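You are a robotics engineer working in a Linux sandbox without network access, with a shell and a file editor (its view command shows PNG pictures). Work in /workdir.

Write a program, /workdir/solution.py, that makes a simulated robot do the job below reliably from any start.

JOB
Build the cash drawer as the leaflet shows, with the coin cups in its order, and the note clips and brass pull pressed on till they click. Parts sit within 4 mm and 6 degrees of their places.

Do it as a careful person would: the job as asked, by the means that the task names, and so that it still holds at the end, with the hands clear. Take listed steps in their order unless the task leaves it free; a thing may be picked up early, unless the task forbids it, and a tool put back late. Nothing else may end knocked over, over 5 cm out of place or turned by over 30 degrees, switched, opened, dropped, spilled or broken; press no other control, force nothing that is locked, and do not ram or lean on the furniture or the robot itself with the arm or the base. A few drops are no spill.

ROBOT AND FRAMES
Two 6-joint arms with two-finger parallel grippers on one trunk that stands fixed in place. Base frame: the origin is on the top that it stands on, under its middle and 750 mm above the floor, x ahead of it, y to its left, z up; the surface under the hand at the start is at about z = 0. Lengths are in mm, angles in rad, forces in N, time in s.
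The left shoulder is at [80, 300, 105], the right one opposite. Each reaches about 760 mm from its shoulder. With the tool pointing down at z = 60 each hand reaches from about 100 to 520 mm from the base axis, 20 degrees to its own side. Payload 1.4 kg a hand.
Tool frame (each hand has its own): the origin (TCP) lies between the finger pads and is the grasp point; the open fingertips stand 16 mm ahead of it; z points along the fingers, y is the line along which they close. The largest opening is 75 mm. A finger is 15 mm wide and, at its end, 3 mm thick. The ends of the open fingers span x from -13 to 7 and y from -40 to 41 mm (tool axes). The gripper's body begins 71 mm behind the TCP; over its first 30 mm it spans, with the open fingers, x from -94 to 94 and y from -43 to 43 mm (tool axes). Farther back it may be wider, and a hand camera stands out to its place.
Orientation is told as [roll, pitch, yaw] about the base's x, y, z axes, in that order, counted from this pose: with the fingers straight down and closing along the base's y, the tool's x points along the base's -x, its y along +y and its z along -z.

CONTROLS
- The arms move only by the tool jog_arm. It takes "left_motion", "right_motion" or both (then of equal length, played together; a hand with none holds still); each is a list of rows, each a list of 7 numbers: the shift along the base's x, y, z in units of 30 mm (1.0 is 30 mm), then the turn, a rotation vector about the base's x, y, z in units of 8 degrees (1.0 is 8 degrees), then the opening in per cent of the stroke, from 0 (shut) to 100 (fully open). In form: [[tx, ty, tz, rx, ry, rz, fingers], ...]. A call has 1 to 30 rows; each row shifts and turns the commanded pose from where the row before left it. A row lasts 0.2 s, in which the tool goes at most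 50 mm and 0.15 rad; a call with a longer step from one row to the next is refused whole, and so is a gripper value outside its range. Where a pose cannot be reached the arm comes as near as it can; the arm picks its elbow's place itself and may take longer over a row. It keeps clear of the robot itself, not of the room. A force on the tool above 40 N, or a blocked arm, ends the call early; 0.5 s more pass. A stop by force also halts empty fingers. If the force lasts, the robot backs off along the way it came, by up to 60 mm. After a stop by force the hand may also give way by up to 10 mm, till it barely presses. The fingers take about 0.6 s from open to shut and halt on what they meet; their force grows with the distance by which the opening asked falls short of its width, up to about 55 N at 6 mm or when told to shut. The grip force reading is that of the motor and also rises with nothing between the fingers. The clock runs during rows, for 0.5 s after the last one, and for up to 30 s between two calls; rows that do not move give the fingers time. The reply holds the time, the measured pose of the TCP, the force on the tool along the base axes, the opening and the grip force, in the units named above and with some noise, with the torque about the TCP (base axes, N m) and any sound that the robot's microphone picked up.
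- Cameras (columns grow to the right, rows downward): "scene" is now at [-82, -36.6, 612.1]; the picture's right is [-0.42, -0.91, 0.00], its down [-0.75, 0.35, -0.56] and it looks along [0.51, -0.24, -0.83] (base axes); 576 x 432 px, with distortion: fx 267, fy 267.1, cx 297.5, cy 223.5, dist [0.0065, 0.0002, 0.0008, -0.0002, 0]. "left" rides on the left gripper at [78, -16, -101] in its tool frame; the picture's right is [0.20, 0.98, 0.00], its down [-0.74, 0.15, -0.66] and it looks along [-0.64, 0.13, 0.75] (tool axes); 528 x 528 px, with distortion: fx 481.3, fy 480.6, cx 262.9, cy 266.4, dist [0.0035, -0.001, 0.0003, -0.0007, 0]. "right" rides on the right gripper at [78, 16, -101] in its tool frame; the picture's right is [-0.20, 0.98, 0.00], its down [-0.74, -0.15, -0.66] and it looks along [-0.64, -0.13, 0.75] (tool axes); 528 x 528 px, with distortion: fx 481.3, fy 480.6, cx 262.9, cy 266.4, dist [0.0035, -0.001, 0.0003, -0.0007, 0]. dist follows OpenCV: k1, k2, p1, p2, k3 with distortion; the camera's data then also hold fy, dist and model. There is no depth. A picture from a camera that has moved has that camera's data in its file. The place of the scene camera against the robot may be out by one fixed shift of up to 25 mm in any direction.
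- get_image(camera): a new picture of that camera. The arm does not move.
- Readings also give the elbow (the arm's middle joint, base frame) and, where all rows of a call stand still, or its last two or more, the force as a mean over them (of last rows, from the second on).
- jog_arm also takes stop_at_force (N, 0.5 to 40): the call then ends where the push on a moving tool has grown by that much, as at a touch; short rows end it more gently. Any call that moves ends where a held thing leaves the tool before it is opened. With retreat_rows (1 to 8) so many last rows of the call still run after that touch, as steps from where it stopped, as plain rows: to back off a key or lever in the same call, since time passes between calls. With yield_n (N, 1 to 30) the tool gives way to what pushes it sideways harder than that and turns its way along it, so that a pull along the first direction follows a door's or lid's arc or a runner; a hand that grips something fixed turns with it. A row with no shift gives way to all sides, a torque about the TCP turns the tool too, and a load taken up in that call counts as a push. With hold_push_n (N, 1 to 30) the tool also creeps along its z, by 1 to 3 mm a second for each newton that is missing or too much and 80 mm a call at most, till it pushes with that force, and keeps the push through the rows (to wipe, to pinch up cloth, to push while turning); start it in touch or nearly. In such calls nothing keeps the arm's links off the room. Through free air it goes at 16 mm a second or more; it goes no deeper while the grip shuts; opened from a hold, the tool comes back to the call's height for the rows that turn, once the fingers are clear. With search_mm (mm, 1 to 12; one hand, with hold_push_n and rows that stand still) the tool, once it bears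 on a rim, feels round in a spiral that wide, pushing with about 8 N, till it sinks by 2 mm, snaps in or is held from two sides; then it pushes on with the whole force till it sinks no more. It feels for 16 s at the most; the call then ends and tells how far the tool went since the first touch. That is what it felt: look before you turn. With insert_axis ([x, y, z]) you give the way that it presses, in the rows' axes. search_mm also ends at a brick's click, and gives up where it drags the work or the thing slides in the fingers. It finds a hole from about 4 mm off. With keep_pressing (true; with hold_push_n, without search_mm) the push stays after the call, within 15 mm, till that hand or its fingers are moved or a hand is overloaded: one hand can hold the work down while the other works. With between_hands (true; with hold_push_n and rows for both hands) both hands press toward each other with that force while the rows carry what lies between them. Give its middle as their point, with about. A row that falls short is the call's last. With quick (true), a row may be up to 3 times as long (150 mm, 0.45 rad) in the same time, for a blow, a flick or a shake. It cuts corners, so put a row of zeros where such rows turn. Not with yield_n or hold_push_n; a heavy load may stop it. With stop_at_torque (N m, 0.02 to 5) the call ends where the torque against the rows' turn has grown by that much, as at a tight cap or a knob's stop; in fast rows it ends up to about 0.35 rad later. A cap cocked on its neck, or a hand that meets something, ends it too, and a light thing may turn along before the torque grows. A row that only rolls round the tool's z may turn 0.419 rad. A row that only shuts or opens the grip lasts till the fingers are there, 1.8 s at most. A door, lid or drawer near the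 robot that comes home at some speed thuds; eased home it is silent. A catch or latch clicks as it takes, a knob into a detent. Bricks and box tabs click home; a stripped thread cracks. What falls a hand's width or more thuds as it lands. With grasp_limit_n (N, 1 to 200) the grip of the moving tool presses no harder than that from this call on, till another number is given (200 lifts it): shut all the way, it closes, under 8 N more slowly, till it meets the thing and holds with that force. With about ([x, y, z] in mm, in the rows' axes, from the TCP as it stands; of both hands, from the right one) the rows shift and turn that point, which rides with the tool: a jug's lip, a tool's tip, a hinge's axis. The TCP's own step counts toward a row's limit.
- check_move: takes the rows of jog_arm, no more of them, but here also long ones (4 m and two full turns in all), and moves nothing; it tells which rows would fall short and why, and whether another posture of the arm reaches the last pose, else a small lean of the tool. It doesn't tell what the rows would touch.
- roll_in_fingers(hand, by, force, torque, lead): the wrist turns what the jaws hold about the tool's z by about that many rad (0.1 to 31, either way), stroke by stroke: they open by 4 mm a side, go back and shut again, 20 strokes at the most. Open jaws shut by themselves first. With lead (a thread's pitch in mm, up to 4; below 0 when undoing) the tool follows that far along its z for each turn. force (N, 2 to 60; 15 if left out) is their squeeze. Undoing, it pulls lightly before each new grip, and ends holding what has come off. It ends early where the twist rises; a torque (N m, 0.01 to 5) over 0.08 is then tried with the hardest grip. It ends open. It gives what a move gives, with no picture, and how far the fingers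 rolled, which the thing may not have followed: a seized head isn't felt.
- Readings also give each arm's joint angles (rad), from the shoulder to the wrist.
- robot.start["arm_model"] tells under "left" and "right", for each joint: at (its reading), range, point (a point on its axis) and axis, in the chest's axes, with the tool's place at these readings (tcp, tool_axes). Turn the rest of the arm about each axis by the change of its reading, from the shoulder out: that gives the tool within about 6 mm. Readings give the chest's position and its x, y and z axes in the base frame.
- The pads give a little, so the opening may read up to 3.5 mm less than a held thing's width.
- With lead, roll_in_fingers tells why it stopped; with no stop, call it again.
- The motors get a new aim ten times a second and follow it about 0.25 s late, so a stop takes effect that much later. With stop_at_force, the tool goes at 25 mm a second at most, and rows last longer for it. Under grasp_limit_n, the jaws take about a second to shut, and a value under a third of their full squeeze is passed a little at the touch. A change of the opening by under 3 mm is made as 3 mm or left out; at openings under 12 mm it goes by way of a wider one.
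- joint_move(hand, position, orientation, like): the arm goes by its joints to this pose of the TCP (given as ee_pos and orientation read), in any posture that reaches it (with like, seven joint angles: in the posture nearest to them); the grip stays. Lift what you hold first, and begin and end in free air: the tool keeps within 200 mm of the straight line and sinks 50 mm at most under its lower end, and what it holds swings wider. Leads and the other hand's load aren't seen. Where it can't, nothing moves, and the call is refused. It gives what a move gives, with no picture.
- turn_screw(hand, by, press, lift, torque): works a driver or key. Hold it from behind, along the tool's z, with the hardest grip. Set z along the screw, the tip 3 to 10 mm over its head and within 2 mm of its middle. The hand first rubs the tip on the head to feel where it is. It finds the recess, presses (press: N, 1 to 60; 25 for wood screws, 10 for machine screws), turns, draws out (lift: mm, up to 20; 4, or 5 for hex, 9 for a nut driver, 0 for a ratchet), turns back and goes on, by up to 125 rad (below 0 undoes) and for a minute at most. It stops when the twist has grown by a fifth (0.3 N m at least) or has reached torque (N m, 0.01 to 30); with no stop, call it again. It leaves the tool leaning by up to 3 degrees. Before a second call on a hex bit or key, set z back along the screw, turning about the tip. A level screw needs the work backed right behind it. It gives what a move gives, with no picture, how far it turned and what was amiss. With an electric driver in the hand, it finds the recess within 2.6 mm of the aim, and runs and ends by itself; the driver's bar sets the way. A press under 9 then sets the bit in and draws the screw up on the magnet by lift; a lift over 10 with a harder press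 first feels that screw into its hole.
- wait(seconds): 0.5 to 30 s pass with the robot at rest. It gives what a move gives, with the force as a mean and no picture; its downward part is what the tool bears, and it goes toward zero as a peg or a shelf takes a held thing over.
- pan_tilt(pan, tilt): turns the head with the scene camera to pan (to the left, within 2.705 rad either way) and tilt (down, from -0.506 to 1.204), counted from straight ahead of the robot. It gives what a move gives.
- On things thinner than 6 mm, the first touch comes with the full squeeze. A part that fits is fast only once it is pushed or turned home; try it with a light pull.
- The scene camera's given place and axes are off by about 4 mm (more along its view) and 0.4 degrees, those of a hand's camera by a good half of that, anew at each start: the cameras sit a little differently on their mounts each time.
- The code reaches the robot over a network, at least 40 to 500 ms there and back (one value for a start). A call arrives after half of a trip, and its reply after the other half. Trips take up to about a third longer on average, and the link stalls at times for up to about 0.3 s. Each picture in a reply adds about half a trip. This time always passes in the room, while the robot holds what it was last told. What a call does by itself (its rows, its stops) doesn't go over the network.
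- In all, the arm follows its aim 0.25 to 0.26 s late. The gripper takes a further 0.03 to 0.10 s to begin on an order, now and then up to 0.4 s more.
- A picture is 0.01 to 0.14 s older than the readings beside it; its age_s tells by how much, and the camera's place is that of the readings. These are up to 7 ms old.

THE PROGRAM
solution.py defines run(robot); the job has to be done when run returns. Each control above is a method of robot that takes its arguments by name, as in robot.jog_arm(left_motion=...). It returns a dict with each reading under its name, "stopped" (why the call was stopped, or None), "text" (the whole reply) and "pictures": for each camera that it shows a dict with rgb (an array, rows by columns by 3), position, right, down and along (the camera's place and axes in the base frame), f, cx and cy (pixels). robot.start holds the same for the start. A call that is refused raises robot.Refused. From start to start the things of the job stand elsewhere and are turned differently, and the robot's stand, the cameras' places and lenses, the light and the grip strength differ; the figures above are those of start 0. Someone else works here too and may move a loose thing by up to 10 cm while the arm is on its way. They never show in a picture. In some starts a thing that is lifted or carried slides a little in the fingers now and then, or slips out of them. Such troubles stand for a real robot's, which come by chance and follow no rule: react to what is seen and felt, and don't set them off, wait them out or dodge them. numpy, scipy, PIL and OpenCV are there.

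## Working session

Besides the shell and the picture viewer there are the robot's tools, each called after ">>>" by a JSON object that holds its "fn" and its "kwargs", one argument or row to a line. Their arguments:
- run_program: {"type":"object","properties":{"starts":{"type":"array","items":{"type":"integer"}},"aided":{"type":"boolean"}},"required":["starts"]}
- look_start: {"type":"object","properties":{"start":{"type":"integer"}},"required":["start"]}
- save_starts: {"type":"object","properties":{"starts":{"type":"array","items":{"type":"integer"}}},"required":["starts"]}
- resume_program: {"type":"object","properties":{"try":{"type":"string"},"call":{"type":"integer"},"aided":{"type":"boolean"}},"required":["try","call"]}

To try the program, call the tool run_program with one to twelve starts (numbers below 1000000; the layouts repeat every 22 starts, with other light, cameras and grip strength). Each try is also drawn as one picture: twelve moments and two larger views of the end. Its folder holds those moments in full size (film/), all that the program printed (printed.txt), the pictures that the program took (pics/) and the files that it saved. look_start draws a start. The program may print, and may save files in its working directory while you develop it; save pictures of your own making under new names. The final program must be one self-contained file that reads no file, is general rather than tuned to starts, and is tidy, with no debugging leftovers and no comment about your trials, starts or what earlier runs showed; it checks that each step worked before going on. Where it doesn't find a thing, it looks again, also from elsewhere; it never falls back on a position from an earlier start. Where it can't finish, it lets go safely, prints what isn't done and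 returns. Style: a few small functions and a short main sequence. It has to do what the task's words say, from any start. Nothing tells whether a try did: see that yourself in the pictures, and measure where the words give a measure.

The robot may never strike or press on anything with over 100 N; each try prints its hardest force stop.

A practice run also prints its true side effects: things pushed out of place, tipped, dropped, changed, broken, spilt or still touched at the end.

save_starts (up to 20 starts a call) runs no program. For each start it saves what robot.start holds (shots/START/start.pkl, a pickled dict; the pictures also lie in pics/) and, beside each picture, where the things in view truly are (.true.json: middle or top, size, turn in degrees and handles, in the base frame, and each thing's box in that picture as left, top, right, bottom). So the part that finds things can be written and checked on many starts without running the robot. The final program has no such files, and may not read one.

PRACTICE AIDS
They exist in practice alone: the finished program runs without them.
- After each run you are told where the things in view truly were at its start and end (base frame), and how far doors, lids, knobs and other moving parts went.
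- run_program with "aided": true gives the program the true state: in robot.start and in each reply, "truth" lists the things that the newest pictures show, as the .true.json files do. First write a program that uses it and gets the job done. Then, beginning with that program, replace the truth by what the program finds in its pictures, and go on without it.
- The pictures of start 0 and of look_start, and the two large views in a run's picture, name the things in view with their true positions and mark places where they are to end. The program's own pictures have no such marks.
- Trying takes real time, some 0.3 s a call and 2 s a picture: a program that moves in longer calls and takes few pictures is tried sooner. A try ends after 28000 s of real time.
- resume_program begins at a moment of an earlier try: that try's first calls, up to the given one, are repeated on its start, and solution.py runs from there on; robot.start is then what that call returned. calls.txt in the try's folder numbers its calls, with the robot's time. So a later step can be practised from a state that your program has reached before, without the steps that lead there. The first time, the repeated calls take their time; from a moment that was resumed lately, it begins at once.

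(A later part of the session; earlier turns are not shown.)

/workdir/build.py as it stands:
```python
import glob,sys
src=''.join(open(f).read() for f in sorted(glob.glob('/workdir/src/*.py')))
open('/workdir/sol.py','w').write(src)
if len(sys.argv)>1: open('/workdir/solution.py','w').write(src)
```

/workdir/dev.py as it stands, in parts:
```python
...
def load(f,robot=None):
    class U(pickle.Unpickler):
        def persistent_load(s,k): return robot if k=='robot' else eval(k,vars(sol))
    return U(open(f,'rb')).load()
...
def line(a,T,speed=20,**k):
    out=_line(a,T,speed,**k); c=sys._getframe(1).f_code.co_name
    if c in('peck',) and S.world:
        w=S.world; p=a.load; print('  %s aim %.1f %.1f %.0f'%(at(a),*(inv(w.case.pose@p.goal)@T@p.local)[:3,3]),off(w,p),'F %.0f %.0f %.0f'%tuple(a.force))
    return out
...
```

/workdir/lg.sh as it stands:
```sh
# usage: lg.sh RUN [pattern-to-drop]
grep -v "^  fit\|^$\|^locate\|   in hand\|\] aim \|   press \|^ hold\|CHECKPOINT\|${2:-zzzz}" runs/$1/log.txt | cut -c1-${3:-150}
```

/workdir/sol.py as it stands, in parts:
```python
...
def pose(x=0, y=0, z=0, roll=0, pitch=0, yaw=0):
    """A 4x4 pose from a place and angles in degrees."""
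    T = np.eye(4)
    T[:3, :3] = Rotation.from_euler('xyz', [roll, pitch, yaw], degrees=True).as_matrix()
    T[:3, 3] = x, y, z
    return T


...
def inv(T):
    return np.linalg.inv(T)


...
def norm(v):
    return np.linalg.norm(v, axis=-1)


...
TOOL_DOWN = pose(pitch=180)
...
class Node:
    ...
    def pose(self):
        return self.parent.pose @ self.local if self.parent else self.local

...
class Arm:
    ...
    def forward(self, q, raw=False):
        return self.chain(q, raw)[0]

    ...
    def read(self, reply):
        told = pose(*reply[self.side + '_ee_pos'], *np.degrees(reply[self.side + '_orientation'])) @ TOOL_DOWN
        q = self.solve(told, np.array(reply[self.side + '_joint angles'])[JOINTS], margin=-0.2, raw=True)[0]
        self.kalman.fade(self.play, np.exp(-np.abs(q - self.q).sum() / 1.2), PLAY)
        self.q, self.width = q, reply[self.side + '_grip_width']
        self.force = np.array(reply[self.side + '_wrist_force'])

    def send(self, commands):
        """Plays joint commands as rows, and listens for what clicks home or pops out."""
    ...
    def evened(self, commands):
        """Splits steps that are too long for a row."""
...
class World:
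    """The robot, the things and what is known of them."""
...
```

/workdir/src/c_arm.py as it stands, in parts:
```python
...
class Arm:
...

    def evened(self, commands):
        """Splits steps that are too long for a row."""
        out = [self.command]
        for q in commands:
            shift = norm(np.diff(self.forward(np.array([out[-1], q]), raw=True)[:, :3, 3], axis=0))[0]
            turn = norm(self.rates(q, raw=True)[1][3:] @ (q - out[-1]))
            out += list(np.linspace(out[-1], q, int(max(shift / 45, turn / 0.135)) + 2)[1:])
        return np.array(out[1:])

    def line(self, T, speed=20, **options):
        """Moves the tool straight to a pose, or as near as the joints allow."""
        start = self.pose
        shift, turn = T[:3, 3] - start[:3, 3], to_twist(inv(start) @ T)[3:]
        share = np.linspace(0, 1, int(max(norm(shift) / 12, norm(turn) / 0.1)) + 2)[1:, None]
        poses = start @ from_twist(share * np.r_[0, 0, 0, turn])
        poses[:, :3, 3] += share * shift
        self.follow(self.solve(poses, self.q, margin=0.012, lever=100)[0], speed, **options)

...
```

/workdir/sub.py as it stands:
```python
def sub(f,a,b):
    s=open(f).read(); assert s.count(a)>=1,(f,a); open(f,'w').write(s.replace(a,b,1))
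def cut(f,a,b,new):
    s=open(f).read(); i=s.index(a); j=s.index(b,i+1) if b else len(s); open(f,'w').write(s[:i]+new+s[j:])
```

```bash
cd /workdir; sh lg.sh 030_start18 'weigh\|examine' 170 | sed -n '151,260p'; echo ------; sed -n '/LEG oak front/,/RECOVER/p' runs/030_start18/log.txt | grep -v "^  fit" | head -60 | cut -c1-160; tail -n 5 runs/030_start18/calls.txt | cut -c1-300
```

```text
LEG blue cup  right grasp 6 tilt 0 skew 0 -> home tilt 0 0s
   blocked at 34.4 (3.4 -0.5 33.9 | -0.04 -1.04 -0.11)
   blocked at -0.1 (0.9 1.0 -0.3 | 0.45 -0.22 0.42)
 PLACED [1205] True False (1.0 0.6 -0.4 | -0.25 -0.23 -0.03) 1.3
LEG black cup  right grasp 8 tilt 8 skew 0 -> home tilt 8 0s
black cup: the hand does not get to it
RECOVER [1219] [('left', 74.8, False), ('right', 14.7, False)]
LOCATED black cup [1227] (95.5 46.6 0.0 | -0.07 0.38 -76.26)
LEG black cup  right grasp 9 tilt 8 skew 0 -> home tilt 8 0s
   blocked at -0.0 (0.9 1.4 -0.1 | 0.23 0.00 -0.14)
 PLACED [1265] True False (0.5 1.0 -1.4 | 0.09 -0.04 -0.24) 1.9
LEG note clip  left grasp 3 tilt 32 skew 0 -> (210.0 65.0 10.0 | 0.00 25.70 158.45) 2s
LEG note clip  left grasp 27 tilt 15 skew 0 -> PASS home tilt 8 3s
   [1295] left hand out of reach, approached as far as the arm can: row 2 (row 2: the arm would meet the robot's body; short by 4.0 mm and 0.0 rad)
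note clip: the hand does not get to it
RECOVER [1304] [('left', 19.6, False), ('right', 74.8, False)]
   [1309] left hand out of reach, approached as far as the arm can: row 3 (row 3: joint 4 at its end (1 is at the shoulder); short by 9.0 mm and 0.035 rad)
FOLLOW FAILED from [1.47 0.75 0.82 1.3  1.65 0.35] to [1.47 0.73 0.81 1.51 1.53 0.36] at [1.48 0.74 0.72 1.51 1.58 0.36] cmd [1.47 0.71 0.81 1.52 1.51 0.37] (101.0 -117.5
TRAVEL FAILED the left arm was held back [1309] left [1.48 0.74 0.72 1.51 1.58 0.36] (101.0 -117.5 136.1 | 179.66 5.69 120.18) -> [1.47 0.73 0.81 1.51 1.53 0.36] (93.9 -1
FOLLOW FAILED from [1.48 0.74 0.72 1.51 1.58 0.36] to [-1.75  0.    1.55  1.1   1.57  0.36] at [-1.71 -0.09  1.59  1.08  1.62  0.38] cmd [-1.76 -0.02  1.57  1.08  1.56  0
TRAVEL FAILED the left arm was held back [1311] left [-1.71 -0.09  1.59  1.08  1.62  0.38] (42.1 609.4 208.9 | -171.03 26.88 -51.75) -> [-1.75  0.    1.55  1.1   1.57  0.
note clip: the left arm was held back
RECOVER [1311] [('left', 75.0, False), ('right', 74.8, False)]
LOCATED note clip [1317] (103.7 -90.9 12.8 | -89.98 -0.08 80.80)
LEG note clip  left grasp 25 tilt 0 skew 0 -> PASS home tilt 8 0s
   [1323] left hand out of reach, approached as far as the arm can: row 7 (row 7: joint 4 at its end (1 is at the shoulder); short by 21.0 mm and 0.087 rad)
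FOLLOW FAILED from [-1.72 -0.09  1.59  1.08  1.62  0.38] to [ 0.89  0.5   1.36  1.19  1.53 -1.57] at [ 0.75  0.44  0.88  1.48  1.47 -1.5 ] cmd [ 0.88  0.52  1.38  1.17  1
TRAVEL FAILED the left arm was held back [1323] left [ 0.75  0.44  0.88  1.48  1.47 -1.5 ] (400.5 39.8 220.7 | 165.83 5.71 54.23) -> [ 0.89  0.5   1.36  1.19  1.53 -1.57]
note clip: the left arm was held back
RECOVER [1323] [('left', 75.0, False), ('right', 74.8, False)]
   [1324] left hand out of reach, approached as far as the arm can: row 1 (row 1: joint 4 at its end (1 is at the shoulder); short by 40.0 mm and 0.07 rad)
LOCATED note clip [1328] (438.2 64.9 13.1 | -90.02 0.03 1.99)
LEG note clip  left grasp 25 tilt 0 skew 0 -> PASS home tilt 8 0s
note clip: it does not show in the hand
RECOVER [1348] [('left', 6.6, True), ('right', 74.8, False)]
FOLLOW FAILED from [ 0.9   0.53  1.19  1.48  1.53 -1.57] to [1.29 0.19 1.85 1.02 1.52 0.44] at [1.28 0.16 1.93 0.95 1.48 0.42] cmd [1.29 0.21 1.87 0.99 1.54 0.44] (125.8 
TRAVEL FAILED the left arm was held back [1351] left [1.28 0.16 1.93 0.95 1.48 0.42] (125.8 32.8 51.0 | -177.11 -0.21 134.96) -> [1.29 0.19 1.85 1.02 1.52 0.44] (131.4 28
LOCATED note clip [1359] (54.7 105.9 19.5 | -179.99 -39.17 131.77)
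LEG note clip  left grasp 27 tilt 15 skew 0 -> PASS home tilt 8 2s
FOLLOW FAILED from [-1.79  0.06  1.51  1.13  1.52 -0.86] to [1.45 0.74 0.96 1.12 1.64 0.36] at [1.45 0.63 1.11 1.01 1.59 0.35] cmd [1.45 0.72 0.98 1.08 1.63 0.35] (118.0 
TRAVEL FAILED the left arm was held back [1365] left [1.45 0.63 1.11 1.01 1.59 0.35] (118.0 -161.7 86.1 | -175.55 17.31 122.08) -> [1.45 0.74 0.96 1.12 1.64 0.36] (127.1 
note clip: the left arm was held back
RECOVER [1365] [('left', 74.8, False), ('right', 74.8, False)]
LOCATED note clip [1371] (103.1 -91.3 13.0 | -89.92 -0.05 80.85)
LEG note clip  right grasp 8 tilt 17 skew 0 -> home tilt 8 0s
   blocked at -0.1 (1.4 -0.5 -0.1 | -0.01 -0.58 -0.10)
   [1409] heard: snap
 PLACED [1414] True True (0.4 -0.5 -0.5 | 0.02 0.25 -0.01) 0.9
LEG note clip ASIDE right grasp 24 tilt 0 skew 0 -> (250.0 25.0 12.9 | -90.00 0.00 -67.19) 6s
LEG note clip ASIDE left grasp 24 tilt 0 skew 0 -> (405.0 105.0 12.9 | -90.00 0.00 -12.33) 4s
FOLLOW FAILED from [-1.8   0.01  1.56  1.06  1.51 -0.02] to [1.03 0.02 1.98 1.06 1.53 0.49] at [ 1.01 -0.01  2.06  1.    1.5   0.48] cmd [1.03 0.04 1.99 1.03 1.53 0.51] (
TRAVEL FAILED the left arm was held back [1445] left [ 1.01 -0.01  2.06  1.    1.5   0.48] (173.6 89.6 66.3 | -177.74 -0.10 153.62) -> [1.03 0.02 1.98 1.06 1.53 0.49] (17
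note clip: the left arm was held back
RECOVER [1445] [('left', 74.8, False), ('right', 74.7, False)]
LOCATED note clip [1451] (54.5 105.7 19.5 | -179.94 -39.30 131.13)
LEG note clip ASIDE left grasp 24 tilt 0 skew 0 -> (225.0 115.0 12.9 | -90.00 0.00 -49.41) 4s
FOLLOW FAILED from [-1.78  0.01  1.57  1.04  1.52  0.22] to [1.03 0.02 1.98 1.06 1.53 0.5 ] at [ 1.01 -0.03  2.06  1.    1.49  0.48] cmd [1.03 0.04 1.99 1.03 1.53 0.49] (
TRAVEL FAILED the left arm was held back [1457] left [ 1.01 -0.03  2.06  1.    1.49  0.48] (173.4 89.3 68.3 | -177.35 0.45 153.68) -> [1.03 0.02 1.98 1.06 1.53 0.5 ] (177
note clip: the left arm was held back
RECOVER [1457] [('left', 74.8, False), ('right', 74.7, False)]
LOCATED note clip [1463] (54.5 105.8 19.5 | -179.94 -39.26 131.06)
LEG note clip ASIDE left grasp 24 tilt 0 skew 0 -> (110.0 -40.0 12.9 | -90.00 0.00 -173.37) 4s
note clip: the hand does not get to it
RECOVER [1480] [('left', 19.8, False), ('right', 74.7, False)]
LOCATED note clip [1486] (54.7 106.0 19.6 | -179.90 -39.34 131.00)
LEG note clip ASIDE right grasp 25 tilt 0 skew 0 -> (205.0 130.0 12.9 | -90.00 0.00 -32.33) 5s
LEG note clip ASIDE left grasp 24 tilt 0 skew 0 -> (290.0 90.0 12.9 | -90.00 0.00 6.76) 4s
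note clip: the hand does not get to it
RECOVER [1528] [('left', 19.5, False), ('right', 75.0, False)]
LOCATED note clip [1534] (54.7 106.5 20.2 | -179.72 -39.63 130.89)
FOLLOW FAILED from [ 1.28 -0.63  2.41  0.98  1.31  0.89] to [-1.75  0.    1.55  1.1   1.57  0.89] at [-1.77 -0.    1.61  1.01  1.55  0.85] cmd [-1.74  0.03  1.53  1.11  1
TRAVEL FAILED the left arm was held back [1536] left [-1.77 -0.    1.61  1.01  1.55  0.85] (43.9 645.4 185.2 | -159.97 15.56 -22.16) -> [-1.75  0.    1.55  1.1   1.57  0.
note clip: the left arm was held back
RECOVER [1536] [('left', 75.0, False), ('right', 75.0, False)]
LOCATED note clip [1539] (54.8 106.5 20.3 | -179.67 -39.63 130.84)
LEG note clip ASIDE right grasp 25 tilt 0 skew 0 -> (110.0 -65.0 12.9 | -90.00 0.00 -177.92) 5s
LEG note clip ASIDE left grasp 24 tilt 0 skew 0 -> (345.0 120.0 12.9 | -90.00 0.00 15.83) 4s
note clip: the hand does not get to it
RECOVER [1584] [('left', 20.2, False), ('right', 75.0, False)]
LOCATED note clip [1590] (54.7 106.6 20.6 | -179.58 -39.70 130.82)
LEG note clip ASIDE right grasp 25 tilt 0 skew 0 -> PASS (230.0 35.0 10.0 | 0.00 25.70 160.14) 4s
PASS [1606]
  meeting grasp 5 None 0s
  meeting grasp 7 None 0s
  meeting grasp 9 None 0s
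  meeting grasp 3 None 0s
  meeting grasp 11 [0.48 0.22 1.85 1.05 0.65 1.77] 0s
FOLLOW FAILED from [-1.77  0.05  1.48  1.14  1.56 -1.2 ] to [ 1.59 -0.18  1.77  1.26  2.45 -1.06] at [ 1.62 -0.17  1.73  1.37  2.44 -0.96] cmd [ 1.61 -0.2   1.77  1.28  2
TRAVEL FAILED the left arm was held back [1609] left [ 1.62 -0.17  1.73  1.37  2.44 -0.96] (217.2 79.2 270.9 | 135.39 -31.04 52.72) -> [ 1.59 -0.18  1.77  1.26  2.45 -1.0
note clip: the left arm was held back
RECOVER [1609] [('left', 75.0, False), ('right', 6.6, True)]
   [1612] left hand out of reach, approached as far as the arm can: row 2 (row 2: joint 4 at its end (1 is at the shoulder); short by 4.0 mm and 0.0 rad)
FOLLOW FAILED from [ 1.66 -0.12  1.7   1.52  2.42 -0.84] to [-1.75  0.    1.55  1.1   1.57 -0.84] at [-1.68  0.19  1.46  1.22  1.57 -0.81] cmd [-1.74  0.02  1.53  1.08  1
TRAVEL FAILED the left arm was held back [1617] left [-1.68  0.19  1.46  1.22  1.57 -0.81] (10.1 625.3 159.4 | 171.35 6.57 -125.92) -> [-1.75  0.    1.55  1.1   1.57 -0.8
TRAVEL FAILED the left arm was held back [1617] right [0.47 0.23 1.86 1.   0.67 1.77] (285.8 -5.2 151.8 | -172.50 -52.37 102.41) -> [0.99 0.76 1.09 1.36 1.58 1.11] (253.0
   [1619] heard: thud
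FOLLOW FAILED from [-1.68  0.18  1.47  1.22  1.57 -0.81] to [-1.75  0.    1.55  1.1   1.57 -0.81] at [-1.67  0.13  1.49  1.23  1.58 -0.81] cmd [-1.74 -0.03  1.55  1.08  1
TRAVEL FAILED the left arm was held back [1621] left [-1.67  0.13  1.49  1.23  1.58 -0.81] (11.7 616.8 171.5 | 169.55 7.52 -126.58) -> [-1.75  0.    1.55  1.1   1.57 -0.8
TRAVEL FAILED the left arm was held back [1621] right [0.47 0.23 1.86 0.99 0.67 1.78] (287.2 -4.4 151.1 | -173.08 -52.43 102.82) -> [1.3  0.24 1.64 1.22 1.34 1.96] (76.3 
note clip: the left arm was held back
RECOVER [1621] [('left', 75.0, False), ('right', 75.0, False)]
LOCATED note clip [1626] (54.7 106.6 20.6 | -179.57 -39.70 130.81)
HAS MOVED note clip [1630]
FOLLOW FAILED from [-1.68  0.13  1.49  1.23  1.58 -0.81] to [ 0.44  0.12  1.76  1.18  0.91 -1.12] at [ 0.47  0.39  1.52  1.34  0.98 -1.31] cmd [ 0.46  0.09  1.76  1.16  0
TRAVEL FAILED the left arm was held back [1631] left [ 0.47  0.39  1.52  1.34  0.98 -1.31] (334.5 109.3 90.1 | -157.83 25.19 89.98) -> [ 0.44  0.12  1.76  1.18  0.91 -1.1
FOLLOW FAILED from [ 0.47  0.39  1.52  1.34  0.98 -1.31] to [-1.75  0.    1.55  1.1   1.57 -1.31] at [-1.63  0.13  1.5   1.21  1.71 -1.26] cmd [-1.74 -0.03  1.55  1.08  1
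TRAVEL FAILED the left arm was held back [1632] left [-1.63  0.13  1.5   1.21  1.71 -1.26] (-5.8 631.7 179.1 | 164.52 -4.27 -152.63) -> [-1.75  0.    1.55  1.1   1.57 -1.
note clip: the left arm was held back
RECOVER [1632] [('left', 75.0, False), ('right', 75.0, False)]
FOLLOW FAILED from [-1.63  0.13  1.5   1.21  1.71 -1.26] to [ 1.09 -0.04  1.98  1.28  1.13 -1.16] at [ 1.07  0.24  1.87  1.35  1.2  -1.31] cmd [ 1.1  -0.06  1.98  1.3   1
------
LEG oak front  right grasp 32 tilt 16 skew 0 -> home tilt 16 1s
 hold [642] width 17.8 (-0.1 0.3 0.5 | 0.04 -0.15 -0.13)
   in hand [644] (0.1 0.0 -1.4 | -0.08 -0.50 -0.04) off (215.1 -343.5 22.6 | 0.78 0.52 0.29)
   in hand [647] (0.1 0.0 -1.7 | -0.10 -0.58 -0.07) off (2.7 4.3 71.2 | 0.13 -0.51 0.03)
   in hand [649] (0.0 0.0 -1.7 | -0.10 -0.63 -0.11) off (0.2 1.6 62.0 | 0.11 -0.39 0.29)
  [653] aim 0.4 -0.4 47 (0.2 -0.4 53.9 | -0.41 0.15 -0.22) F 1 4 9
   in hand [654] (0.1 0.0 -1.5 | -0.08 -1.57 -0.05) off (-0.0 -0.6 53.6 | 0.38 0.15 -0.30)
  [655] aim -0.0 0.5 44 (-0.6 0.0 53.5 | -0.08 -0.39 -0.16) F -0 0 10
   in hand [656] (0.1 0.0 -1.4 | -0.04 -2.23 -0.14) off (-0.5 -0.4 53.4 | 0.48 -0.44 -0.25)
   in hand [658] (0.1 0.0 -1.5 | -0.02 -2.52 -0.18) off (-0.7 -0.5 53.8 | 0.69 -0.43 -0.25)
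   blocked at 55.8 (-0.7 -0.6 53.9 | 0.63 -0.44 -0.26)
  [659] aim -0.0 0.0 61 (-0.0 0.2 59.4 | -0.36 0.53 -0.15) F -3 -4 -6
  [660] aim -0.1 -0.2 44 (-0.1 -0.5 53.7 | -0.28 -0.34 -0.35) F 2 6 10
   in hand [661] (0.2 0.0 -1.4 | -0.02 -3.52 -0.17) off (-0.1 -0.1 53.6 | 0.73 -0.32 -0.28)
   in hand [663] (0.0 0.0 -1.4 | -0.04 -3.82 -0.22) off (-0.3 -0.0 53.8 | 0.93 -0.32 -0.23)
   blocked at 56.3 (-0.3 -0.1 53.9 | 0.84 -0.33 -0.25)
  [664] aim -1.1 -0.0 61 (-0.3 1.6 59.6 | -0.14 0.03 -0.62) F -3 -5 -5
  [667] aim -1.2 -0.1 43 (-0.9 0.1 53.4 | -0.56 0.31 0.15) F 3 5 11
   in hand [668] (0.3 0.0 -1.5 | 0.02 -4.83 -0.11) off (-1.1 -0.1 53.4 | 0.48 0.30 0.00)
   in hand [670] (0.3 0.0 -1.6 | 0.03 -5.06 -0.09) off (-1.3 -0.3 54.0 | 0.71 0.29 0.00)
   blocked at 56.0 (-1.3 -0.3 54.0 | 0.71 0.29 0.00)
  [671] aim 0.0 -1.1 61 (1.8 1.7 57.8 | 0.20 -0.07 -0.51) F -4 -6 -4
  [674] aim -0.8 -1.6 42 (0.0 -1.2 53.2 | -0.83 -0.63 -0.35) F 2 6 12
   in hand [675] (0.4 0.0 -1.6 | -0.13 -6.37 -0.01) off (0.3 -1.1 53.5 | 0.45 -0.59 -0.45)
   in hand [677] (0.3 0.0 -1.5 | -0.24 -6.76 -0.04) off (0.0 -1.0 53.9 | 0.70 -0.55 -0.38)
   blocked at 55.9 (0.0 -1.0 54.0 | 0.67 -0.55 -0.38)
  [678] aim -0.0 1.1 61 (4.4 5.9 57.6 | 0.69 -0.44 0.09) F -3 -5 -4
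  [681] aim -0.9 0.2 41 (2.2 3.9 53.3 | -0.02 -1.15 -0.09) F 2 7 14
   in hand [682] (0.5 0.0 -1.7 | -0.07 -7.35 -0.05) off (2.0 4.4 53.6 | 0.60 -1.29 0.17)
   in hand [684] (0.5 0.0 -1.7 | -0.01 -7.77 -0.06) off (1.8 3.3 53.9 | 0.66 -1.47 0.31)
   blocked at 55.8 (1.8 3.2 53.9 | 0.59 -1.48 0.30)
  [685] aim 1.1 0.0 61 (6.3 7.0 56.6 | 0.77 -1.11 0.07) F -6 -2 -5
  [688] aim 0.2 -0.9 40 (3.3 -1.1 53.5 | -1.36 -1.35 0.14) F 1 5 13
   in hand [689] (0.6 0.0 -1.7 | -0.14 -9.20 0.07) off (3.2 -0.6 53.7 | 0.18 -1.32 -0.02)
   in hand [691] (0.6 0.0 -1.7 | -0.17 -9.60 0.06) off (2.9 -0.4 54.1 | 0.62 -1.35 -0.02)
   blocked at 56.1 (2.9 -0.4 54.0 | 0.66 -1.34 -0.01)
  [692] aim -1.1 -1.1 61 (4.5 5.4 57.8 | 1.91 -1.89 0.29) F 0 -0 -6
  [695] aim -2.0 -2.0 40 (2.1 1.8 53.6 | 0.48 -1.32 -0.14) F 3 5 15
   in hand [696] (0.6 0.0 -1.8 | -0.12 -9.68 0.00) off (2.6 2.3 53.9 | 0.56 -1.46 0.09)
   in hand [698] (0.5 0.0 -1.8 | -0.11 -9.76 -0.02) off (2.6 2.3 54.0 | 0.68 -1.55 0.19)
   blocked at 56.1 (2.6 2.2 54.0 | 0.67 -1.55 0.19)
  [699] aim -1.1 1.1 61 (5.6 7.6 57.5 | 1.96 -1.96 0.30) F 0 0 -6
  [702] aim -2.0 0.2 40 (3.0 4.7 53.8 | 0.58 -1.18 0.06) F 2 6 16
   in hand [703] (0.5 0.0 -1.8 | -0.10 -9.78 -0.02) off (3.1 5.1 53.8 | 0.65 -1.23 0.12)
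   in hand [705] (0.5 0.0 -1.8 | -0.10 -9.77 -0.03) off (3.0 5.2 53.8 | 0.65 -1.27 0.27)
   blocked at 55.7 (3.0 5.2 53.9 | 0.58 -1.28 0.25)
  [706] aim 1.1 -1.1 61 (5.7 6.4 57.1 | 1.57 -1.73 0.48) F -1 1 -6
  [709] aim 0.2 -2.0 40 (4.7 2.7 53.6 | 0.49 -1.19 -0.15) F 3 7 16
   in hand [710] (0.5 0.0 -1.8 | -0.09 -9.76 -0.02) off (4.8 3.3 53.8 | 0.66 -1.30 -0.08)
   in hand [712] (0.5 0.0 -1.8 | -0.08 -9.79 -0.03) off (4.5 3.3 54.0 | 0.73 -1.43 0.01)
   blocked at 56.3 (4.5 3.3 54.0 | 0.75 -1.43 0.01)
  [713] aim 1.1 1.1 61 (7.5 7.2 57.3 | 1.80 -1.91 0.26) F 0 0 -6
  [716] aim 0.2 0.2 40 (4.4 4.6 53.8 | 0.65 -1.22 0.07) F 4 5 14
   in hand [717] (0.5 0.0 -1.8 | -0.08 -9.80 -0.04) off (4.7 4.8 53.8 | 0.65 -1.28 0.16)
   in hand [719] (0.5 0.0 -1.8 | -0.07 -9.79 -0.04) off (4.7 4.7 54.0 | 0.68 -1.27 0.27)
   blocked at 56.0 (4.7 4.7 54.0 | 0.66 -1.27 0.27)
  [720] aim -2.2 0.0 61 (3.6 5.6 56.0 | 1.39 -1.65 0.41) F 4 2 -3
  [723] aim -3.1 -0.9 40 (0.5 2.9 53.4 | 0.68 -1.53 -0.17) F 2 4 16
   in hand [724] (0.5 0.0 -1.8 | -0.05 -9.73 -0.06) off (0.6 2.9 53.6 | 0.63 -1.59 -0.08)
   in hand [726] (0.5 0.0 -1.8 | -0.04 -9.73 -0.07) off (0.4 3.0 53.7 | 0.63 -1.68 -0.00)
1644 3051.4 s jog_arm
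1645 3052.4 s jog_arm
1646 3052.5 s get_image
1647 3059.8 s jog_arm
1648 3060.8 s jog_arm
```

```bash
cd /workdir; sh lg.sh 030_start8 'weigh\|examine\|blocked at' 190 | tail -n 90
```

```text
RECOVER [601] [('left', 75.0, False), ('right', 17.6, True)]
LOCATED oak front [612] (236.5 -174.4 95.6 | -0.10 0.32 -0.99)
LEG oak front  right grasp 20 tilt 0 skew 0 -> home tilt 0 0s
oak front: it has swung too far in the fingers
RECOVER [722] [('left', 75.0, False), ('right', 17.8, True)]
LOCATED oak front [733] (244.7 -177.9 95.7 | -0.10 0.29 -1.93)
LEG oak front  right grasp 20 tilt 0 skew 0 -> home tilt 0 0s
 PLACED [773] True False (0.2 -0.7 0.5 | 0.34 0.01 0.11) 1.7
LEAFLET ['white', 'yellow', 'red', 'green', 'blue', 'black'] [775]
LEG white cup  left grasp 11 tilt 16 skew 0 -> home tilt 16 0s
 PLACED [809] True False (0.9 -0.6 -0.9 | 0.04 -0.16 0.13) 1.5
LEG yellow cup  right grasp 4 tilt 8 skew 0 -> home tilt 8 0s
 PLACED [897] True False (-0.8 -0.2 -1.3 | 0.88 -0.01 -0.04) 2.0
LEG red cup  right grasp 4 tilt 7 skew 0 -> home tilt 8 0s
red cup: the hand does not get to it
RECOVER [913] [('left', 74.8, False), ('right', 15.4, False)]
LOCATED red cup [919] (296.3 45.1 -0.3 | 0.41 -0.18 4.89)
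LEG red cup  right grasp 0 tilt 24 skew 0 -> home tilt 24 0s
 PLACED [967] True False (-1.1 0.4 -2.2 | 0.06 -0.17 0.18) 2.6
LEG green cup  right grasp 6 tilt 0 skew 0 -> home tilt 0 0s
green cup: it does not go in
RECOVER [1216] [('left', 74.8, False), ('right', 3.1, True)]
LOCATED green cup [1232] (204.9 149.3 0.0 | 0.46 0.05 -127.75)
HAS MOVED red cup [1236]
LOCATED red cup [1238] (263.3 -193.3 0.7 | -0.48 0.44 -0.42)
green cup: no grasp gets at it
RECOVER [1238] [('left', 74.8, False), ('right', 74.6, False)]
red cup: no grasp gets at it
RECOVER [1244] [('left', 74.8, False), ('right', 74.6, False)]
LOCATED red cup [1246] (263.1 -193.4 0.5 | -0.52 0.46 -0.47)
   [1247] right hand out of reach, approached as far as the arm can: row 20 (row 20: joint 6 at its end (1 is at the shoulder); short by 9.0 mm and 0.035 rad)
red cup: no grasp gets at it
RECOVER [1249] [('left', 74.8, False), ('right', 74.6, False)]
LOCATED red cup [1251] (263.1 -193.4 0.6 | -0.53 0.39 -0.46)
red cup: no grasp gets at it
RECOVER [1254] [('left', 74.8, False), ('right', 74.6, False)]
LOCATED red cup [1256] (263.1 -193.4 0.6 | -0.52 0.37 -0.47)
red cup: no grasp gets at it
RECOVER [1259] [('left', 74.8, False), ('right', 74.6, False)]
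LOCATED red cup [1261] (263.0 -193.4 0.6 | -0.53 0.35 -0.42)
red cup: no grasp gets at it
RECOVER [1264] [('left', 74.8, False), ('right', 74.6, False)]
LOCATED red cup [1266] (263.0 -193.4 0.6 | -0.54 0.36 -0.40)
red cup: no grasp gets at it
RECOVER [1269] [('left', 74.8, False), ('right', 74.6, False)]
LOCATED red cup [1271] (263.0 -193.3 0.6 | -0.53 0.34 -0.40)
red cup: no grasp gets at it
RECOVER [1274] [('left', 74.8, False), ('right', 74.6, False)]
LOCATED red cup [1276] (263.0 -193.3 0.6 | -0.55 0.35 -0.40)
red cup: no grasp gets at it
RECOVER [1279] [('left', 74.8, False), ('right', 74.6, False)]
LOCATED red cup [1281] (263.0 -193.3 0.6 | -0.57 0.33 -0.40)
red cup: no grasp gets at it
RECOVER [1284] [('left', 74.8, False), ('right', 74.6, False)]
LOCATED red cup [1286] (262.9 -193.3 0.5 | -0.58 0.35 -0.40)
red cup: no grasp gets at it
RECOVER [1289] [('left', 74.8, False), ('right', 74.6, False)]
LOCATED red cup [1291] (262.9 -193.3 0.5 | -0.60 0.33 -0.39)
red cup: no grasp gets at it
RECOVER [1294] [('left', 74.8, False), ('right', 74.6, False)]
LOCATED red cup [1296] (262.9 -193.3 0.5 | -0.59 0.34 -0.37)
red cup: no grasp gets at it
RECOVER [1299] [('left', 74.8, False), ('right', 74.6, False)]
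LOCATED red cup [1301] (262.9 -193.3 0.5 | -0.60 0.34 -0.37)
red cup: no grasp gets at it
RECOVER [1304] [('left', 74.8, False), ('right', 74.6, False)]
LOCATED red cup [1306] (262.9 -193.3 0.5 | -0.61 0.34 -0.37)
red cup: no grasp gets at it
RECOVER [1309] [('left', 74.8, False), ('right', 74.6, False)]
LOCATED red cup [1311] (262.9 -193.3 0.5 | -0.61 0.33 -0.35)
red cup: no grasp gets at it
RECOVER [1314] [('left', 74.8, False), ('right', 74.6, False)]
LOCATED red cup [1316] (262.9 -193.3 0.5 | -0.61 0.33 -0.35)
red cup: no grasp gets at it
RECOVER [1319] [('left', 74.8, False), ('right', 74.6, False)]
LOCATED red cup [1321] (262.9 -193.3 0.4 | -0.61 0.33 -0.33)
red cup: no grasp gets at it
RECOVER [1324] [('left', 74.8, False), ('right', 74.6, False)]
LOCATED red cup [1326] (262.8 -193.3 0.4 | -0.60 0.34 -0.32)
red cup: no grasp gets at it
RECOVER [1329] [('left', 74.8, False), ('right', 74.6, False)]
LOCATED red cup [1331] (262.9 -193.2 0.4 | -0.59 0.34 -0.32)
red cup: no grasp gets at it
RECOVER [1334] [('left', 74.8, False), ('right', 74.6, False)]
LOCATED red cup [1336] (262.8 -193.2 0.4 | -0.60 0.34 -0.31)
red cup: no grasp gets at it
RECOVER [1339] [('left', 74.8, False), ('right', 74.6, False)]
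Stopped: the red cup cannot be fitted
Not fitted: red cup, green cup, blue cup, black cup, note clip, note clip, note clip, brass pull
END t=2926 calls=1339 real=3165 cpu=615
```

```bash
cd /workdir; cat > x9.py <<'E'
import sys,glob
from dev import *
np.set_printoptions(precision=3)
r=sys.argv[1]; a,b=int(sys.argv[2]),int(sys.argv[3]); side=int(sys.argv[4])
for f in sorted(glob.glob('runs/%s/v*.pkl'%r)):
    n=int(f[-8:-4])
    if a<=n<=b:
        w,arm,pic=load(f,None); A=w.arms[side]
        print(n,'q',A.q,'cmd-q',np.round((A.command-A.q)*1000).astype(int),'dT',np.round((A.forward(A.command,raw=True)-A.forward(A.q,raw=True))[:3,3],1),'F',A.force)
print(A.limits.T); print(A.lags)
E
python x9.py 030_start18 630 730 1; python x9.py 030_start18 945 1065 1 | head -30
```

```text
630 q [-1.755  0.001  1.552  1.101  1.578  0.088] cmd-q [  2 -19 -23  -8  -8   0] dT [ 1.3 -3.9 14.3] F [ 0.7  0.5 -3.8]
633 q [-0.368  0.577  1.213  1.305  1.842 -1.986] cmd-q [  2  22 -27  18  17 -16] dT [ 1.9 -2.2 -1. ] F [-7.3  2.8 -3. ]
635 q [-0.377  0.592  1.289  1.21   1.846 -2.01 ] cmd-q [-6 24 -1  1 13 -9] dT [-2.4 -4.  -8.9] F [-0.5  0.2  2.9]
644 q [-0.404  0.606  1.286  1.204  1.844 -2.029] cmd-q [ -1 -36 -50  16  20   1] dT [ 6.  -6.3 31.1] F [ 0.4  0.8 -5.7]
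647 q [ 0.786 -0.008  1.901  1.508  1.792 -0.797] cmd-q [ -6   8 -29  27   5  -5] dT [ 2.1 -0.6  6.3] F [-2.5 -3.6 -4.4]
649 q [ 0.784 -0.019  1.949  1.472  1.792 -0.801] cmd-q [ -9 -21  -3  19   2 -15] dT [-1.1 -4.6  5.5] F [ 2.1  4.6 -1.1]
654 q [ 0.776 -0.005  1.972  1.448  1.792 -0.801] cmd-q [ -7  12  26 -17  28 -19] dT [ 2.7 -5.8 -5.7] F [0.6 4.3 9.3]
656 q [ 0.788 -0.005  1.976  1.446  1.802 -0.789] cmd-q [  1  27  26 -21  26   6] dT [ 1.4 -3.9 -8.3] F [-0.2  0.5 10.1]
658 q [ 0.787 -0.005  1.976  1.449  1.803 -0.788] cmd-q [ 0 -6 -5 18 17  0] dT [ 0.2 -3.5  4.6] F [ 1.  -0.5  0.3]
661 q [ 0.792  0.011  1.969  1.456  1.812 -0.78 ] cmd-q [ -2   0  31 -23  25 -10] dT [ 1.5 -4.9 -5.3] F [2.3 6.  9.8]
663 q [ 0.793  0.01   1.968  1.458  1.813 -0.779] cmd-q [-1 -5 -5 21 17 -1] dT [ 0.1 -3.8  4.7] F [ 0.1  0.7 -1.2]
668 q [ 0.803  0.032  1.96   1.472  1.822 -0.773] cmd-q [ -2  12  39 -29  15 -13] dT [-0.1 -4.5 -9.4] F [ 3.1  5.  11.3]
670 q [ 0.803  0.03   1.96   1.474  1.822 -0.773] cmd-q [ 0 -3 -5 22 18  0] dT [ 0.  -3.9  4.7] F [-0.9 -1.1  0.7]
675 q [ 0.813  0.044  1.96   1.474  1.847 -0.749] cmd-q [ -8  14  39 -28   4 -19] dT [ -1.   -4.8 -10.3] F [ 2.4  5.9 12.1]
677 q [ 0.817  0.043  1.959  1.477  1.85  -0.747] cmd-q [-3 -4 -4 23 16 -1] dT [-0.1 -4.5  4.8] F [ 0.7 -0.9 -1.5]
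682 q [ 0.834  0.065  1.945  1.476  1.863 -0.73 ] cmd-q [ -9  18  48 -21  20 -15] dT [ -1.3  -9.1 -10. ] F [ 2.3  6.9 14.4]
684 q [ 0.836  0.063  1.948  1.477  1.867 -0.729] cmd-q [-2 -3 -9 24 14 -1] dT [ 0.2 -3.6  5.4] F [-1.6 -1.8 -1.9]
689 q [ 0.832  0.082  1.947  1.488  1.889 -0.723] cmd-q [ -6  16  43 -30   3 -32] dT [ -1.3  -5.  -11.4] F [ 1.2  4.6 12.9]
691 q [ 0.834  0.08   1.947  1.489  1.889 -0.722] cmd-q [-2 -3 -4 27 20 -1] dT [-0.  -4.9  5.6] F [-0.9 -0.9 -0.7]
696 q [ 0.842  0.089  1.941  1.492  1.888 -0.711] cmd-q [ -4  25  51 -18  -1   4] dT [ -6.2  -7.4 -12.3] F [ 3.3  5.3 15.4]
698 q [ 0.843  0.086  1.942  1.491  1.889 -0.713] cmd-q [-1 -3 -5 29 19  1] dT [-0.4 -4.8  5.9] F [ 0.4 -0.7 -1.5]
703 q [ 0.846  0.099  1.929  1.497  1.884 -0.709] cmd-q [ -7  22  55 -19   0  -4] dT [ -6.1  -9.  -12.4] F [ 1.9  6.5 15.7]
705 q [ 0.849  0.098  1.929  1.496  1.884 -0.71 ] cmd-q [-4 -4 -5 29 19  1] dT [-0.2 -5.5  6. ] F [ 0.  -1.2 -1.6]
710 q [ 0.836  0.099  1.93   1.494  1.887 -0.716] cmd-q [ -9  20  56 -21   1 -23] dT [ -5.1  -9.1 -12.7] F [ 2.8  7.1 16.3]
712 q [ 0.839  0.095  1.931  1.493  1.888 -0.716] cmd-q [-2 -2 -6 29 18  0] dT [-0.2 -5.   5.8] F [-0.1 -0.6 -1.3]
717 q [ 0.842  0.102  1.925  1.495  1.886 -0.714] cmd-q [ -4  25  51 -17   1   8] dT [ -6.3  -7.9 -12.2] F [ 3.9  5.3 14. ]
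719 q [ 0.843  0.1    1.925  1.495  1.886 -0.717] cmd-q [-1 -4 -5 29 19  3] dT [-0.5 -4.9  5.9] F [-0.5 -1.4 -0.1]
724 q [ 0.85   0.086  1.944  1.492  1.885 -0.702] cmd-q [ -5  30  46 -14  10   2] dT [ -4.1  -8.2 -11.2] F [ 2.2  3.6 15.6]
726 q [ 0.852  0.084  1.944  1.492  1.886 -0.702] cmd-q [-3 -4 -5 28 19  0] dT [-0.1 -5.1  5.9] F [ 1.5 -1.3 -1. ]
[[-2.583 -1.536  0.45  -1.536  0.035 -2.059]
 [ 3.019  2.059  3.054  1.536  3.107  2.059]]
[[ 0.     0.     0.     0.     0.     0.   ]
 [ 0.004  0.021  0.005  0.021  0.013  0.014]
 [-0.005 -0.017 -0.025 -0.006 -0.012 -0.013]]
945 q [ 0.847  0.098  1.927  1.493  1.885 -0.719] cmd-q [-5 -3 -6 29 19  2] dT [-0.1 -5.5  5.9] F [ 0.5 -0.2  0.9]
950 q [ 0.835  0.093  1.935  1.489  1.889 -0.72 ] cmd-q [ -7  26  49 -16  10 -22] dT [ -3.4  -8.8 -11.4] F [ 2.3  5.6 15.9]
952 q [ 0.838  0.091  1.935  1.489  1.889 -0.721] cmd-q [-2 -3 -5 27 20  0] dT [ 0.1 -5.   5.9] F [-0.9 -1.3 -0.2]
965 q [-1.753 -0.004  1.566  1.09   1.567 -0.735] cmd-q [ -2  23 -41   4  -9   9] dT [-0.4 -8.   5.4] F [ 0.8  5.4 -3.4]
967 q [-1.753 -0.005  1.567  1.088  1.566 -0.737] cmd-q [ -1  24 -42   6  -8  11] dT [-0.3 -7.7  5. ] F [ 1.5  4.7 -3.2]
971 q [-1.754 -0.002  1.561  1.09   1.565 -0.737] cmd-q [ -1  21 -36   4  -7  11] dT [-0.1 -7.   4.3] F [ 0.3  3.4 -2.8]
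973 q [ 0.652 -0.147  1.792  1.513  1.595 -0.987] cmd-q [  4 -12   0  21  13 -13] dT [-3.1 -4.5  3.5] F [4.  0.9 2.5]
975 q [ 0.648 -0.095  1.85   1.452  1.581 -0.995] cmd-q [-10   8   4   5 -12 -13] dT [-1.  -1.3 -2.7] F [-0.5  1.1  3.2]
981 q [ 0.645 -0.103  1.864  1.447  1.579 -0.991] cmd-q [  0  -6 -39  31   8   2] dT [ 1.6 -0.5 10.9] F [-1.9 -2.2 -5.4]
984 q [ 0.643 -0.184  1.973  1.416  1.595 -0.961] cmd-q [ -4   6 -11  16  22 -16] dT [ 2.3 -4.2  2.8] F [ 0.8 -0.2 -0.7]
986 q [ 0.642 -0.189  2.012  1.374  1.598 -0.962] cmd-q [ -1 -25  -1   7  25   0] dT [ 1.  -4.5  5.6] F [ 4.2  1.5 -0.6]
991 q [ 0.641 -0.186  2.05   1.334  1.595 -0.962] cmd-q [ -9  -6  18 -12  25 -17] dT [ 2.6 -5.8 -2.2] F [2.4 4.7 7.5]
993 q [ 0.641 -0.209  2.066  1.319  1.593 -0.964] cmd-q [-11  -2  22 -19  29 -14] dT [ 3.3 -6.4 -4. ] F [-0.4  6.8  9. ]
995 q [ 0.643 -0.211  2.067  1.321  1.592 -0.965] cmd-q [-2 -4 -8  4 11  0] dT [ 2.1 -1.2  3.2] F [2.  2.1 3.1]
998 q [ 0.633 -0.213  2.07   1.313  1.579 -0.98 ] cmd-q [-13  -1  23 -19   9 -15] dT [ 1.6 -4.  -5.1] F [0.4 4.2 9.6]
1000 q [ 0.635 -0.215  2.071  1.314  1.578 -0.979] cmd-q [-2 -4 -9  5 11 -1] dT [ 2.  -1.2  3.2] F [1.6 0.3 2. ]
1005 q [ 0.621 -0.187  2.097  1.288  1.563 -0.993] cmd-q [  1  -1   0   0  18 -12] dT [ 2.3 -2.2  0.9] F [ 0.1 -0.1  0.2]
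1007 q [ 0.62  -0.187  2.098  1.287  1.563 -0.991] cmd-q [ 1 -6 -8  7  9 -2] dT [ 1.3 -0.7  3.3] F [ 0.1 -1.6 -1.4]
1012 q [ 0.63  -0.175  2.125  1.254  1.582 -0.977] cmd-q [-7 -6  0 10 33 -3] dT [ 2.  -7.1  2.7] F [1.3 1.3 1.1]
1014 q [ 0.63  -0.165  2.158  1.216  1.583 -0.978] cmd-q [-11   2   0  10  33 -14] dT [ 2.5 -7.7  1.3] F [-0.6  1.7  1.7]
1016 q [ 0.629 -0.165  2.192  1.175  1.581 -0.979] cmd-q [-11  -6   1   8  34  -1] dT [ 2.5 -7.6  2.4] F [-2.3  2.9  1.7]
1018 q [ 0.63  -0.151  2.223  1.135  1.581 -0.978] cmd-q [-11   4  -3  14  36   0] dT [ 2.4 -8.1  2. ] F [-2.4  3.1  1.2]
1020 q [ 0.63  -0.147  2.226  1.129  1.581 -0.978] cmd-q [-11  12  29 -28  33  -1] dT [ 1.7 -8.1 -7.6] F [ 0.6  3.5 13.2]
1022 q [ 0.633 -0.151  2.226  1.131  1.579 -0.978] cmd-q [-4 -2 -8  5 11  0] dT [ 2.4 -1.4  2.5] F [-1.4 -1.1  1. ]
1027 q [ 0.632 -0.186  2.012  1.382  1.577 -0.98 ] cmd-q [  0 -14 -28  21   1   3] dT [1.  0.8 9.1] F [ 1.  -1.5 -3.3]
1029 q [-0.231  0.012  1.598  1.113  1.98   0.07 ] cmd-q [-11  13 -35  -1  11   7] dT [ 5.2 -6.4  6.9] F [-5.6  1.5 -3.6]
1032 q [-1.751 -0.04   1.563  1.095  1.572  0.075] cmd-q [ -6  24 -43   5 -14  -5] dT [-1.3 -8.   5.8] F [ 2.2  5.6 -4.4]
1034 q [-1.752 -0.035  1.555  1.095  1.57   0.075] cmd-q [ -5  20 -35   5 -12  -5] dT [-1.1 -6.3  4.8] F [ 1.6  3.6 -4.3]
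1036 q [-1.751 -0.037  1.557  1.093  1.571  0.075] cmd-q [ -6  21 -36   7 -12  -5] dT [-1.2 -6.1  4.7] F [ 1.5  2.7 -2.5]
1042 q [-1.751 -0.036  1.555  1.092  1.572  0.075] cmd-q [ -5  20 -35   8 -13  -5] dT [-0.9 -5.7  4.3] F [ 1.1  2.8 -1.2]
```

```bash
cd /workdir; cat solution.py; cat > hook.py <<'E'
def _run(robot):
    np.set_printoptions(precision=3)
    w=World(robot); a=w.arms[1]
    for arm in w.arms: arm.line(pose(-60,0,110)@arm.pose,30,free=True)
    r=robot.check_move(right_motion=[[0,0,0,0,0,0,100]]); print('CHECK0',{k:v for k,v in r.items() if k!='pictures'})
    r=robot.check_move(right_motion=[[0,0,1,0,0,0,100]]*6); print('CHECK1',r['text'])
    def state(t): print(t,'q',a.q,'cmd-q',np.round((a.command-a.q)*1000).astype(int))
    base=np.array([0.3,0.1,1.5,1.3,1.57,0])
    def cycle():
        a.send(a.evened([base-0.1]*2)); a.send(a.evened(list(np.linspace(base-0.1,base,5))+[base]*3))
    cycle(); state('ref'); cycle(); state('ref')
    for top in 1.49,1.505,1.515,1.525,1.535:
        q=base.copy(); q[3]=top
        a.send(a.evened([q]*12)); state('top %.3f'%top)
        cycle(); state('  back')
    def jm(T,q):
        like=np.insert(q,2,0.0)
        o=Rotation.from_matrix((T@inv(TOOL_DOWN))[:3,:3]).as_euler('xyz')
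        t=robot.t; r=robot.joint_move(hand='right',position=T[:3,3].tolist(),orientation=o.tolist(),like=like.tolist()); a.read(r); a.command=q
        print('JM',robot.t-t,[l for l in r['text'].split('\n') if not l.startswith(('left_','right_','left j','right j','chest','head'))])
    jm(a.forward(base,raw=True),base); state('jm'); cycle(); state('after jm'); 
    jm(a.forward(base,raw=True),base); state('jm same'); cycle(); state('after jm')
    q=base+[.5,.2,-.2,0,.1,.5]; jm(a.forward(q,raw=True),q); state('jm far'); cycle(); state('after jm')
    q=base.copy(); q[3]=1.53
    try: jm(a.forward(q,raw=True),q); state('jm lim'); cycle(); state('after jm')
    except Exception as e: print(e)
    for top in 2.02,2.04,2.058:
        q=base.copy(); q[5]=top
        a.send(a.evened([q]*12)); state('top6 %.3f'%top)
        cycle(); state('  back')
sol.run=_run
E
rm -f from.txt; python build.py
```

```text
import sys; sys.path.insert(0,'/workdir')
from dev import main as run
```

>>> {"fn": "run_program", "kwargs": {
  "starts": [5]
}}

```text
start 5: the program ran to its end; ended at 6 s after 5 calls; force stops 0; side effects: none; picture: runs/031_start5/film.png
truly, at the start (base frame, mm): notched cross rail middle [346.0, -560.0, 23.0], turned -90.0 degrees; drawer divider middle [270.0, -560.0, 29.0], turned -90.0 degrees; drawer divider middle [308.0, -560.0, 29.0], turned -90.0 degrees; grooved back board middle [388.0, -560.0, 32.0], turned -90.0 degrees; oak drawer front middle [440.0, -560.0, 41.0], turned -90.0 degrees; coin cup middle [62.0, 83.0, 27.0], turned -1.0 degrees; coin cup middle [229.0, 44.0, 27.0], turned 140.0 degrees; coin cup middle [334.0, -9.0, 27.0], turned -82.0 degrees; coin cup middle [145.0, 42.0, 27.0], turned -89.0 degrees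; coin cup middle [321.0, 95.0, 27.0], turned -90.0 degrees; coin cup middle [150.0, -155.0, 27.0], turned 6.0 degrees; note clip middle [426.0, 150.0, 34.0], turned -90.0 degrees; note clip middle [426.0, 100.0, 34.0], turned -90.0 degrees; note clip middle [426.0, 50.0, 34.0], turned -90.0 degrees; brass edge pull middle [409.0, -7.0, 23.0], turned -90.0 degrees; yellow plug middle [331.0, 280.0, 7.0], turned -90.0 degrees
truly, at the end (base frame, mm): notched cross rail middle [346.0, -560.0, 23.0], turned -90.0 degrees; drawer divider middle [270.0, -560.0, 29.0], turned -90.0 degrees; drawer divider middle [308.0, -560.0, 29.0], turned -90.0 degrees; grooved back board middle [388.0, -560.0, 32.0], turned -90.0 degrees; oak drawer front middle [440.0, -560.0, 41.0], turned -90.0 degrees; coin cup middle [62.0, 83.0, 27.0], turned -1.0 degrees; coin cup middle [229.0, 44.0, 27.0], turned 140.0 degrees; coin cup middle [334.0, -9.0, 27.0], turned -82.0 degrees; coin cup middle [145.0, 42.0, 27.0], turned -89.0 degrees; coin cup middle [321.0, 95.0, 27.0], turned -90.0 degrees; coin cup middle [150.0, -155.0, 27.0], turned 6.0 degrees; note clip middle [426.0, 150.0, 34.0], turned -90.0 degrees; note clip middle [426.0, 100.0, 34.0], turned -90.0 degrees; note clip middle [426.0, 50.0, 34.0], turned -90.0 degrees; brass edge pull middle [409.0, -7.0, 23.0], turned -90.0 degrees; yellow plug middle [331.0, 280.0, 7.0], turned -90.0 degrees
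sol.Trouble: a move was refused: row 7 steps farther than a row can; nothing moved
END t=5 calls=4 real=3 cpu=0
```

```bash
cd /workdir; cat runs/031_start5/log.txt | cut -c1-700 | head -30
```

```text
CHECK0 {'stopped': None, 'text': 'every row is in reach', 'every row is in reach': ''}
CHECK1 right hand would fall short: row 1, 2, 3, 4, 5, 6 (row 1: joint 4 at its end (1 is at the shoulder); short by 29.0 mm and 0.0 rad; no clear posture reaches the last pose from here)
Traceback (most recent call last):
  File "/workdir/sol.py", line 489, in send
    reply = self.robot.jog_arm(**{self.side + '_motion': rows.tolist()})
  File "/workdir/dev.py", line 16, in g
    r=f(**kw); s.n+=1
Refused: row 7 steps farther than a row can; nothing moved

The above exception was the direct cause of the following exception:

Traceback (most recent call last):
  File "/workdir/dev.py", line 190, in main
    sol.run(robot)
    ~~~~~~~^^^^^^^
  File "<string>", line 11, in _run
  File "<string>", line 10, in cycle
  File "/workdir/sol.py", line 491, in send
    raise Trouble(f'a move was refused: {refusal}') from refusal
sol.Trouble: a move was refused: row 7 steps farther than a row can; nothing moved
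END t=5 calls=4 real=3 cpu=0
```

```bash
cd /workdir; python - <<'E'
from sub import *
cut('src/c_arm.py','    def evened(self, commands):','    def line(self','''    def evened(self, commands):
        """Halves steps that are too long for a row."""
        path = np.vstack([self.command, commands])
        while True:
            T = self.forward(path, raw=True)
            shifts, turns = norm(np.diff(T[:, :3, 3], axis=0)), np.linalg.norm(np.diff(T[:, :3, :3], axis=0), axis=(1, 2)) / np.sqrt(2)
            k = np.nonzero((shifts > 48) | (turns > 0.14) | (norm(np.diff(path, axis=0)) > 0.3))[0]
            if not len(k):
                return path[1:]
            path = np.insert(path, k + 1, (path[k] + path[k + 1]) / 2, axis=0)

''')
E
python build.py
```

```text
(no output)
```

>>> {"fn": "run_program", "kwargs": {
  "starts": [5]
}}

```text
start 5: the program ran to its end; ended at 117 s after 44 calls; force stops 0; side effects: none; picture: runs/032_start5/film.png
truly, at the start (base frame, mm): notched cross rail middle [346.0, -560.0, 23.0], turned -90.0 degrees; drawer divider middle [270.0, -560.0, 29.0], turned -90.0 degrees; drawer divider middle [308.0, -560.0, 29.0], turned -90.0 degrees; grooved back board middle [388.0, -560.0, 32.0], turned -90.0 degrees; oak drawer front middle [440.0, -560.0, 41.0], turned -90.0 degrees; coin cup middle [62.0, 83.0, 27.0], turned -1.0 degrees; coin cup middle [229.0, 44.0, 27.0], turned 140.0 degrees; coin cup middle [334.0, -9.0, 27.0], turned -82.0 degrees; coin cup middle [145.0, 42.0, 27.0], turned -89.0 degrees; coin cup middle [321.0, 95.0, 27.0], turned -90.0 degrees; coin cup middle [150.0, -155.0, 27.0], turned 6.0 degrees; note clip middle [426.0, 150.0, 34.0], turned -90.0 degrees; note clip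 middle [426.0, 100.0, 34.0], turned -90.0 degrees; note clip middle [426.0, 50.0, 34.0], turned -90.0 degrees; brass edge pull middle [409.0, -7.0, 23.0], turned -90.0 degrees; yellow plug middle [331.0, 280.0, 7.0], turned -90.0 degrees
truly, at the end (base frame, mm): notched cross rail middle [346.0, -560.0, 23.0], turned -90.0 degrees; drawer divider middle [270.0, -560.0, 29.0], turned -90.0 degrees; drawer divider middle [308.0, -560.0, 29.0], turned -90.0 degrees; grooved back board middle [388.0, -560.0, 32.0], turned -90.0 degrees; oak drawer front middle [440.0, -560.0, 41.0], turned -90.0 degrees; coin cup middle [62.0, 83.0, 27.0], turned -1.0 degrees; coin cup middle [229.0, 44.0, 27.0], turned 140.0 degrees; coin cup middle [334.0, -9.0, 27.0], turned -82.0 degrees; coin cup middle [145.0, 42.0, 27.0], turned -89.0 degrees; coin cup middle [321.0, 95.0, 27.0], turned -90.0 degrees; coin cup middle [150.0, -155.0, 27.0], turned 6.0 degrees; note clip middle [426.0, 150.0, 34.0], turned -90.0 degrees; note clip middle [426.0, 100.0, 34.0], turned -90.0 degrees; note clip middle [426.0, 50.0, 34.0], turned -90.0 degrees; brass edge pull middle [409.0, -7.0, 23.0], turned -90.0 degrees; cash drawer case middle [339.0, -215.0, 30.0], turned -90.0 degrees
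  back q [ 0.294  0.088  1.498  1.277  1.564 -0.008] cmd-q [ 6 12  2 23  6  8]
END t=117 calls=44 real=72 cpu=1
```

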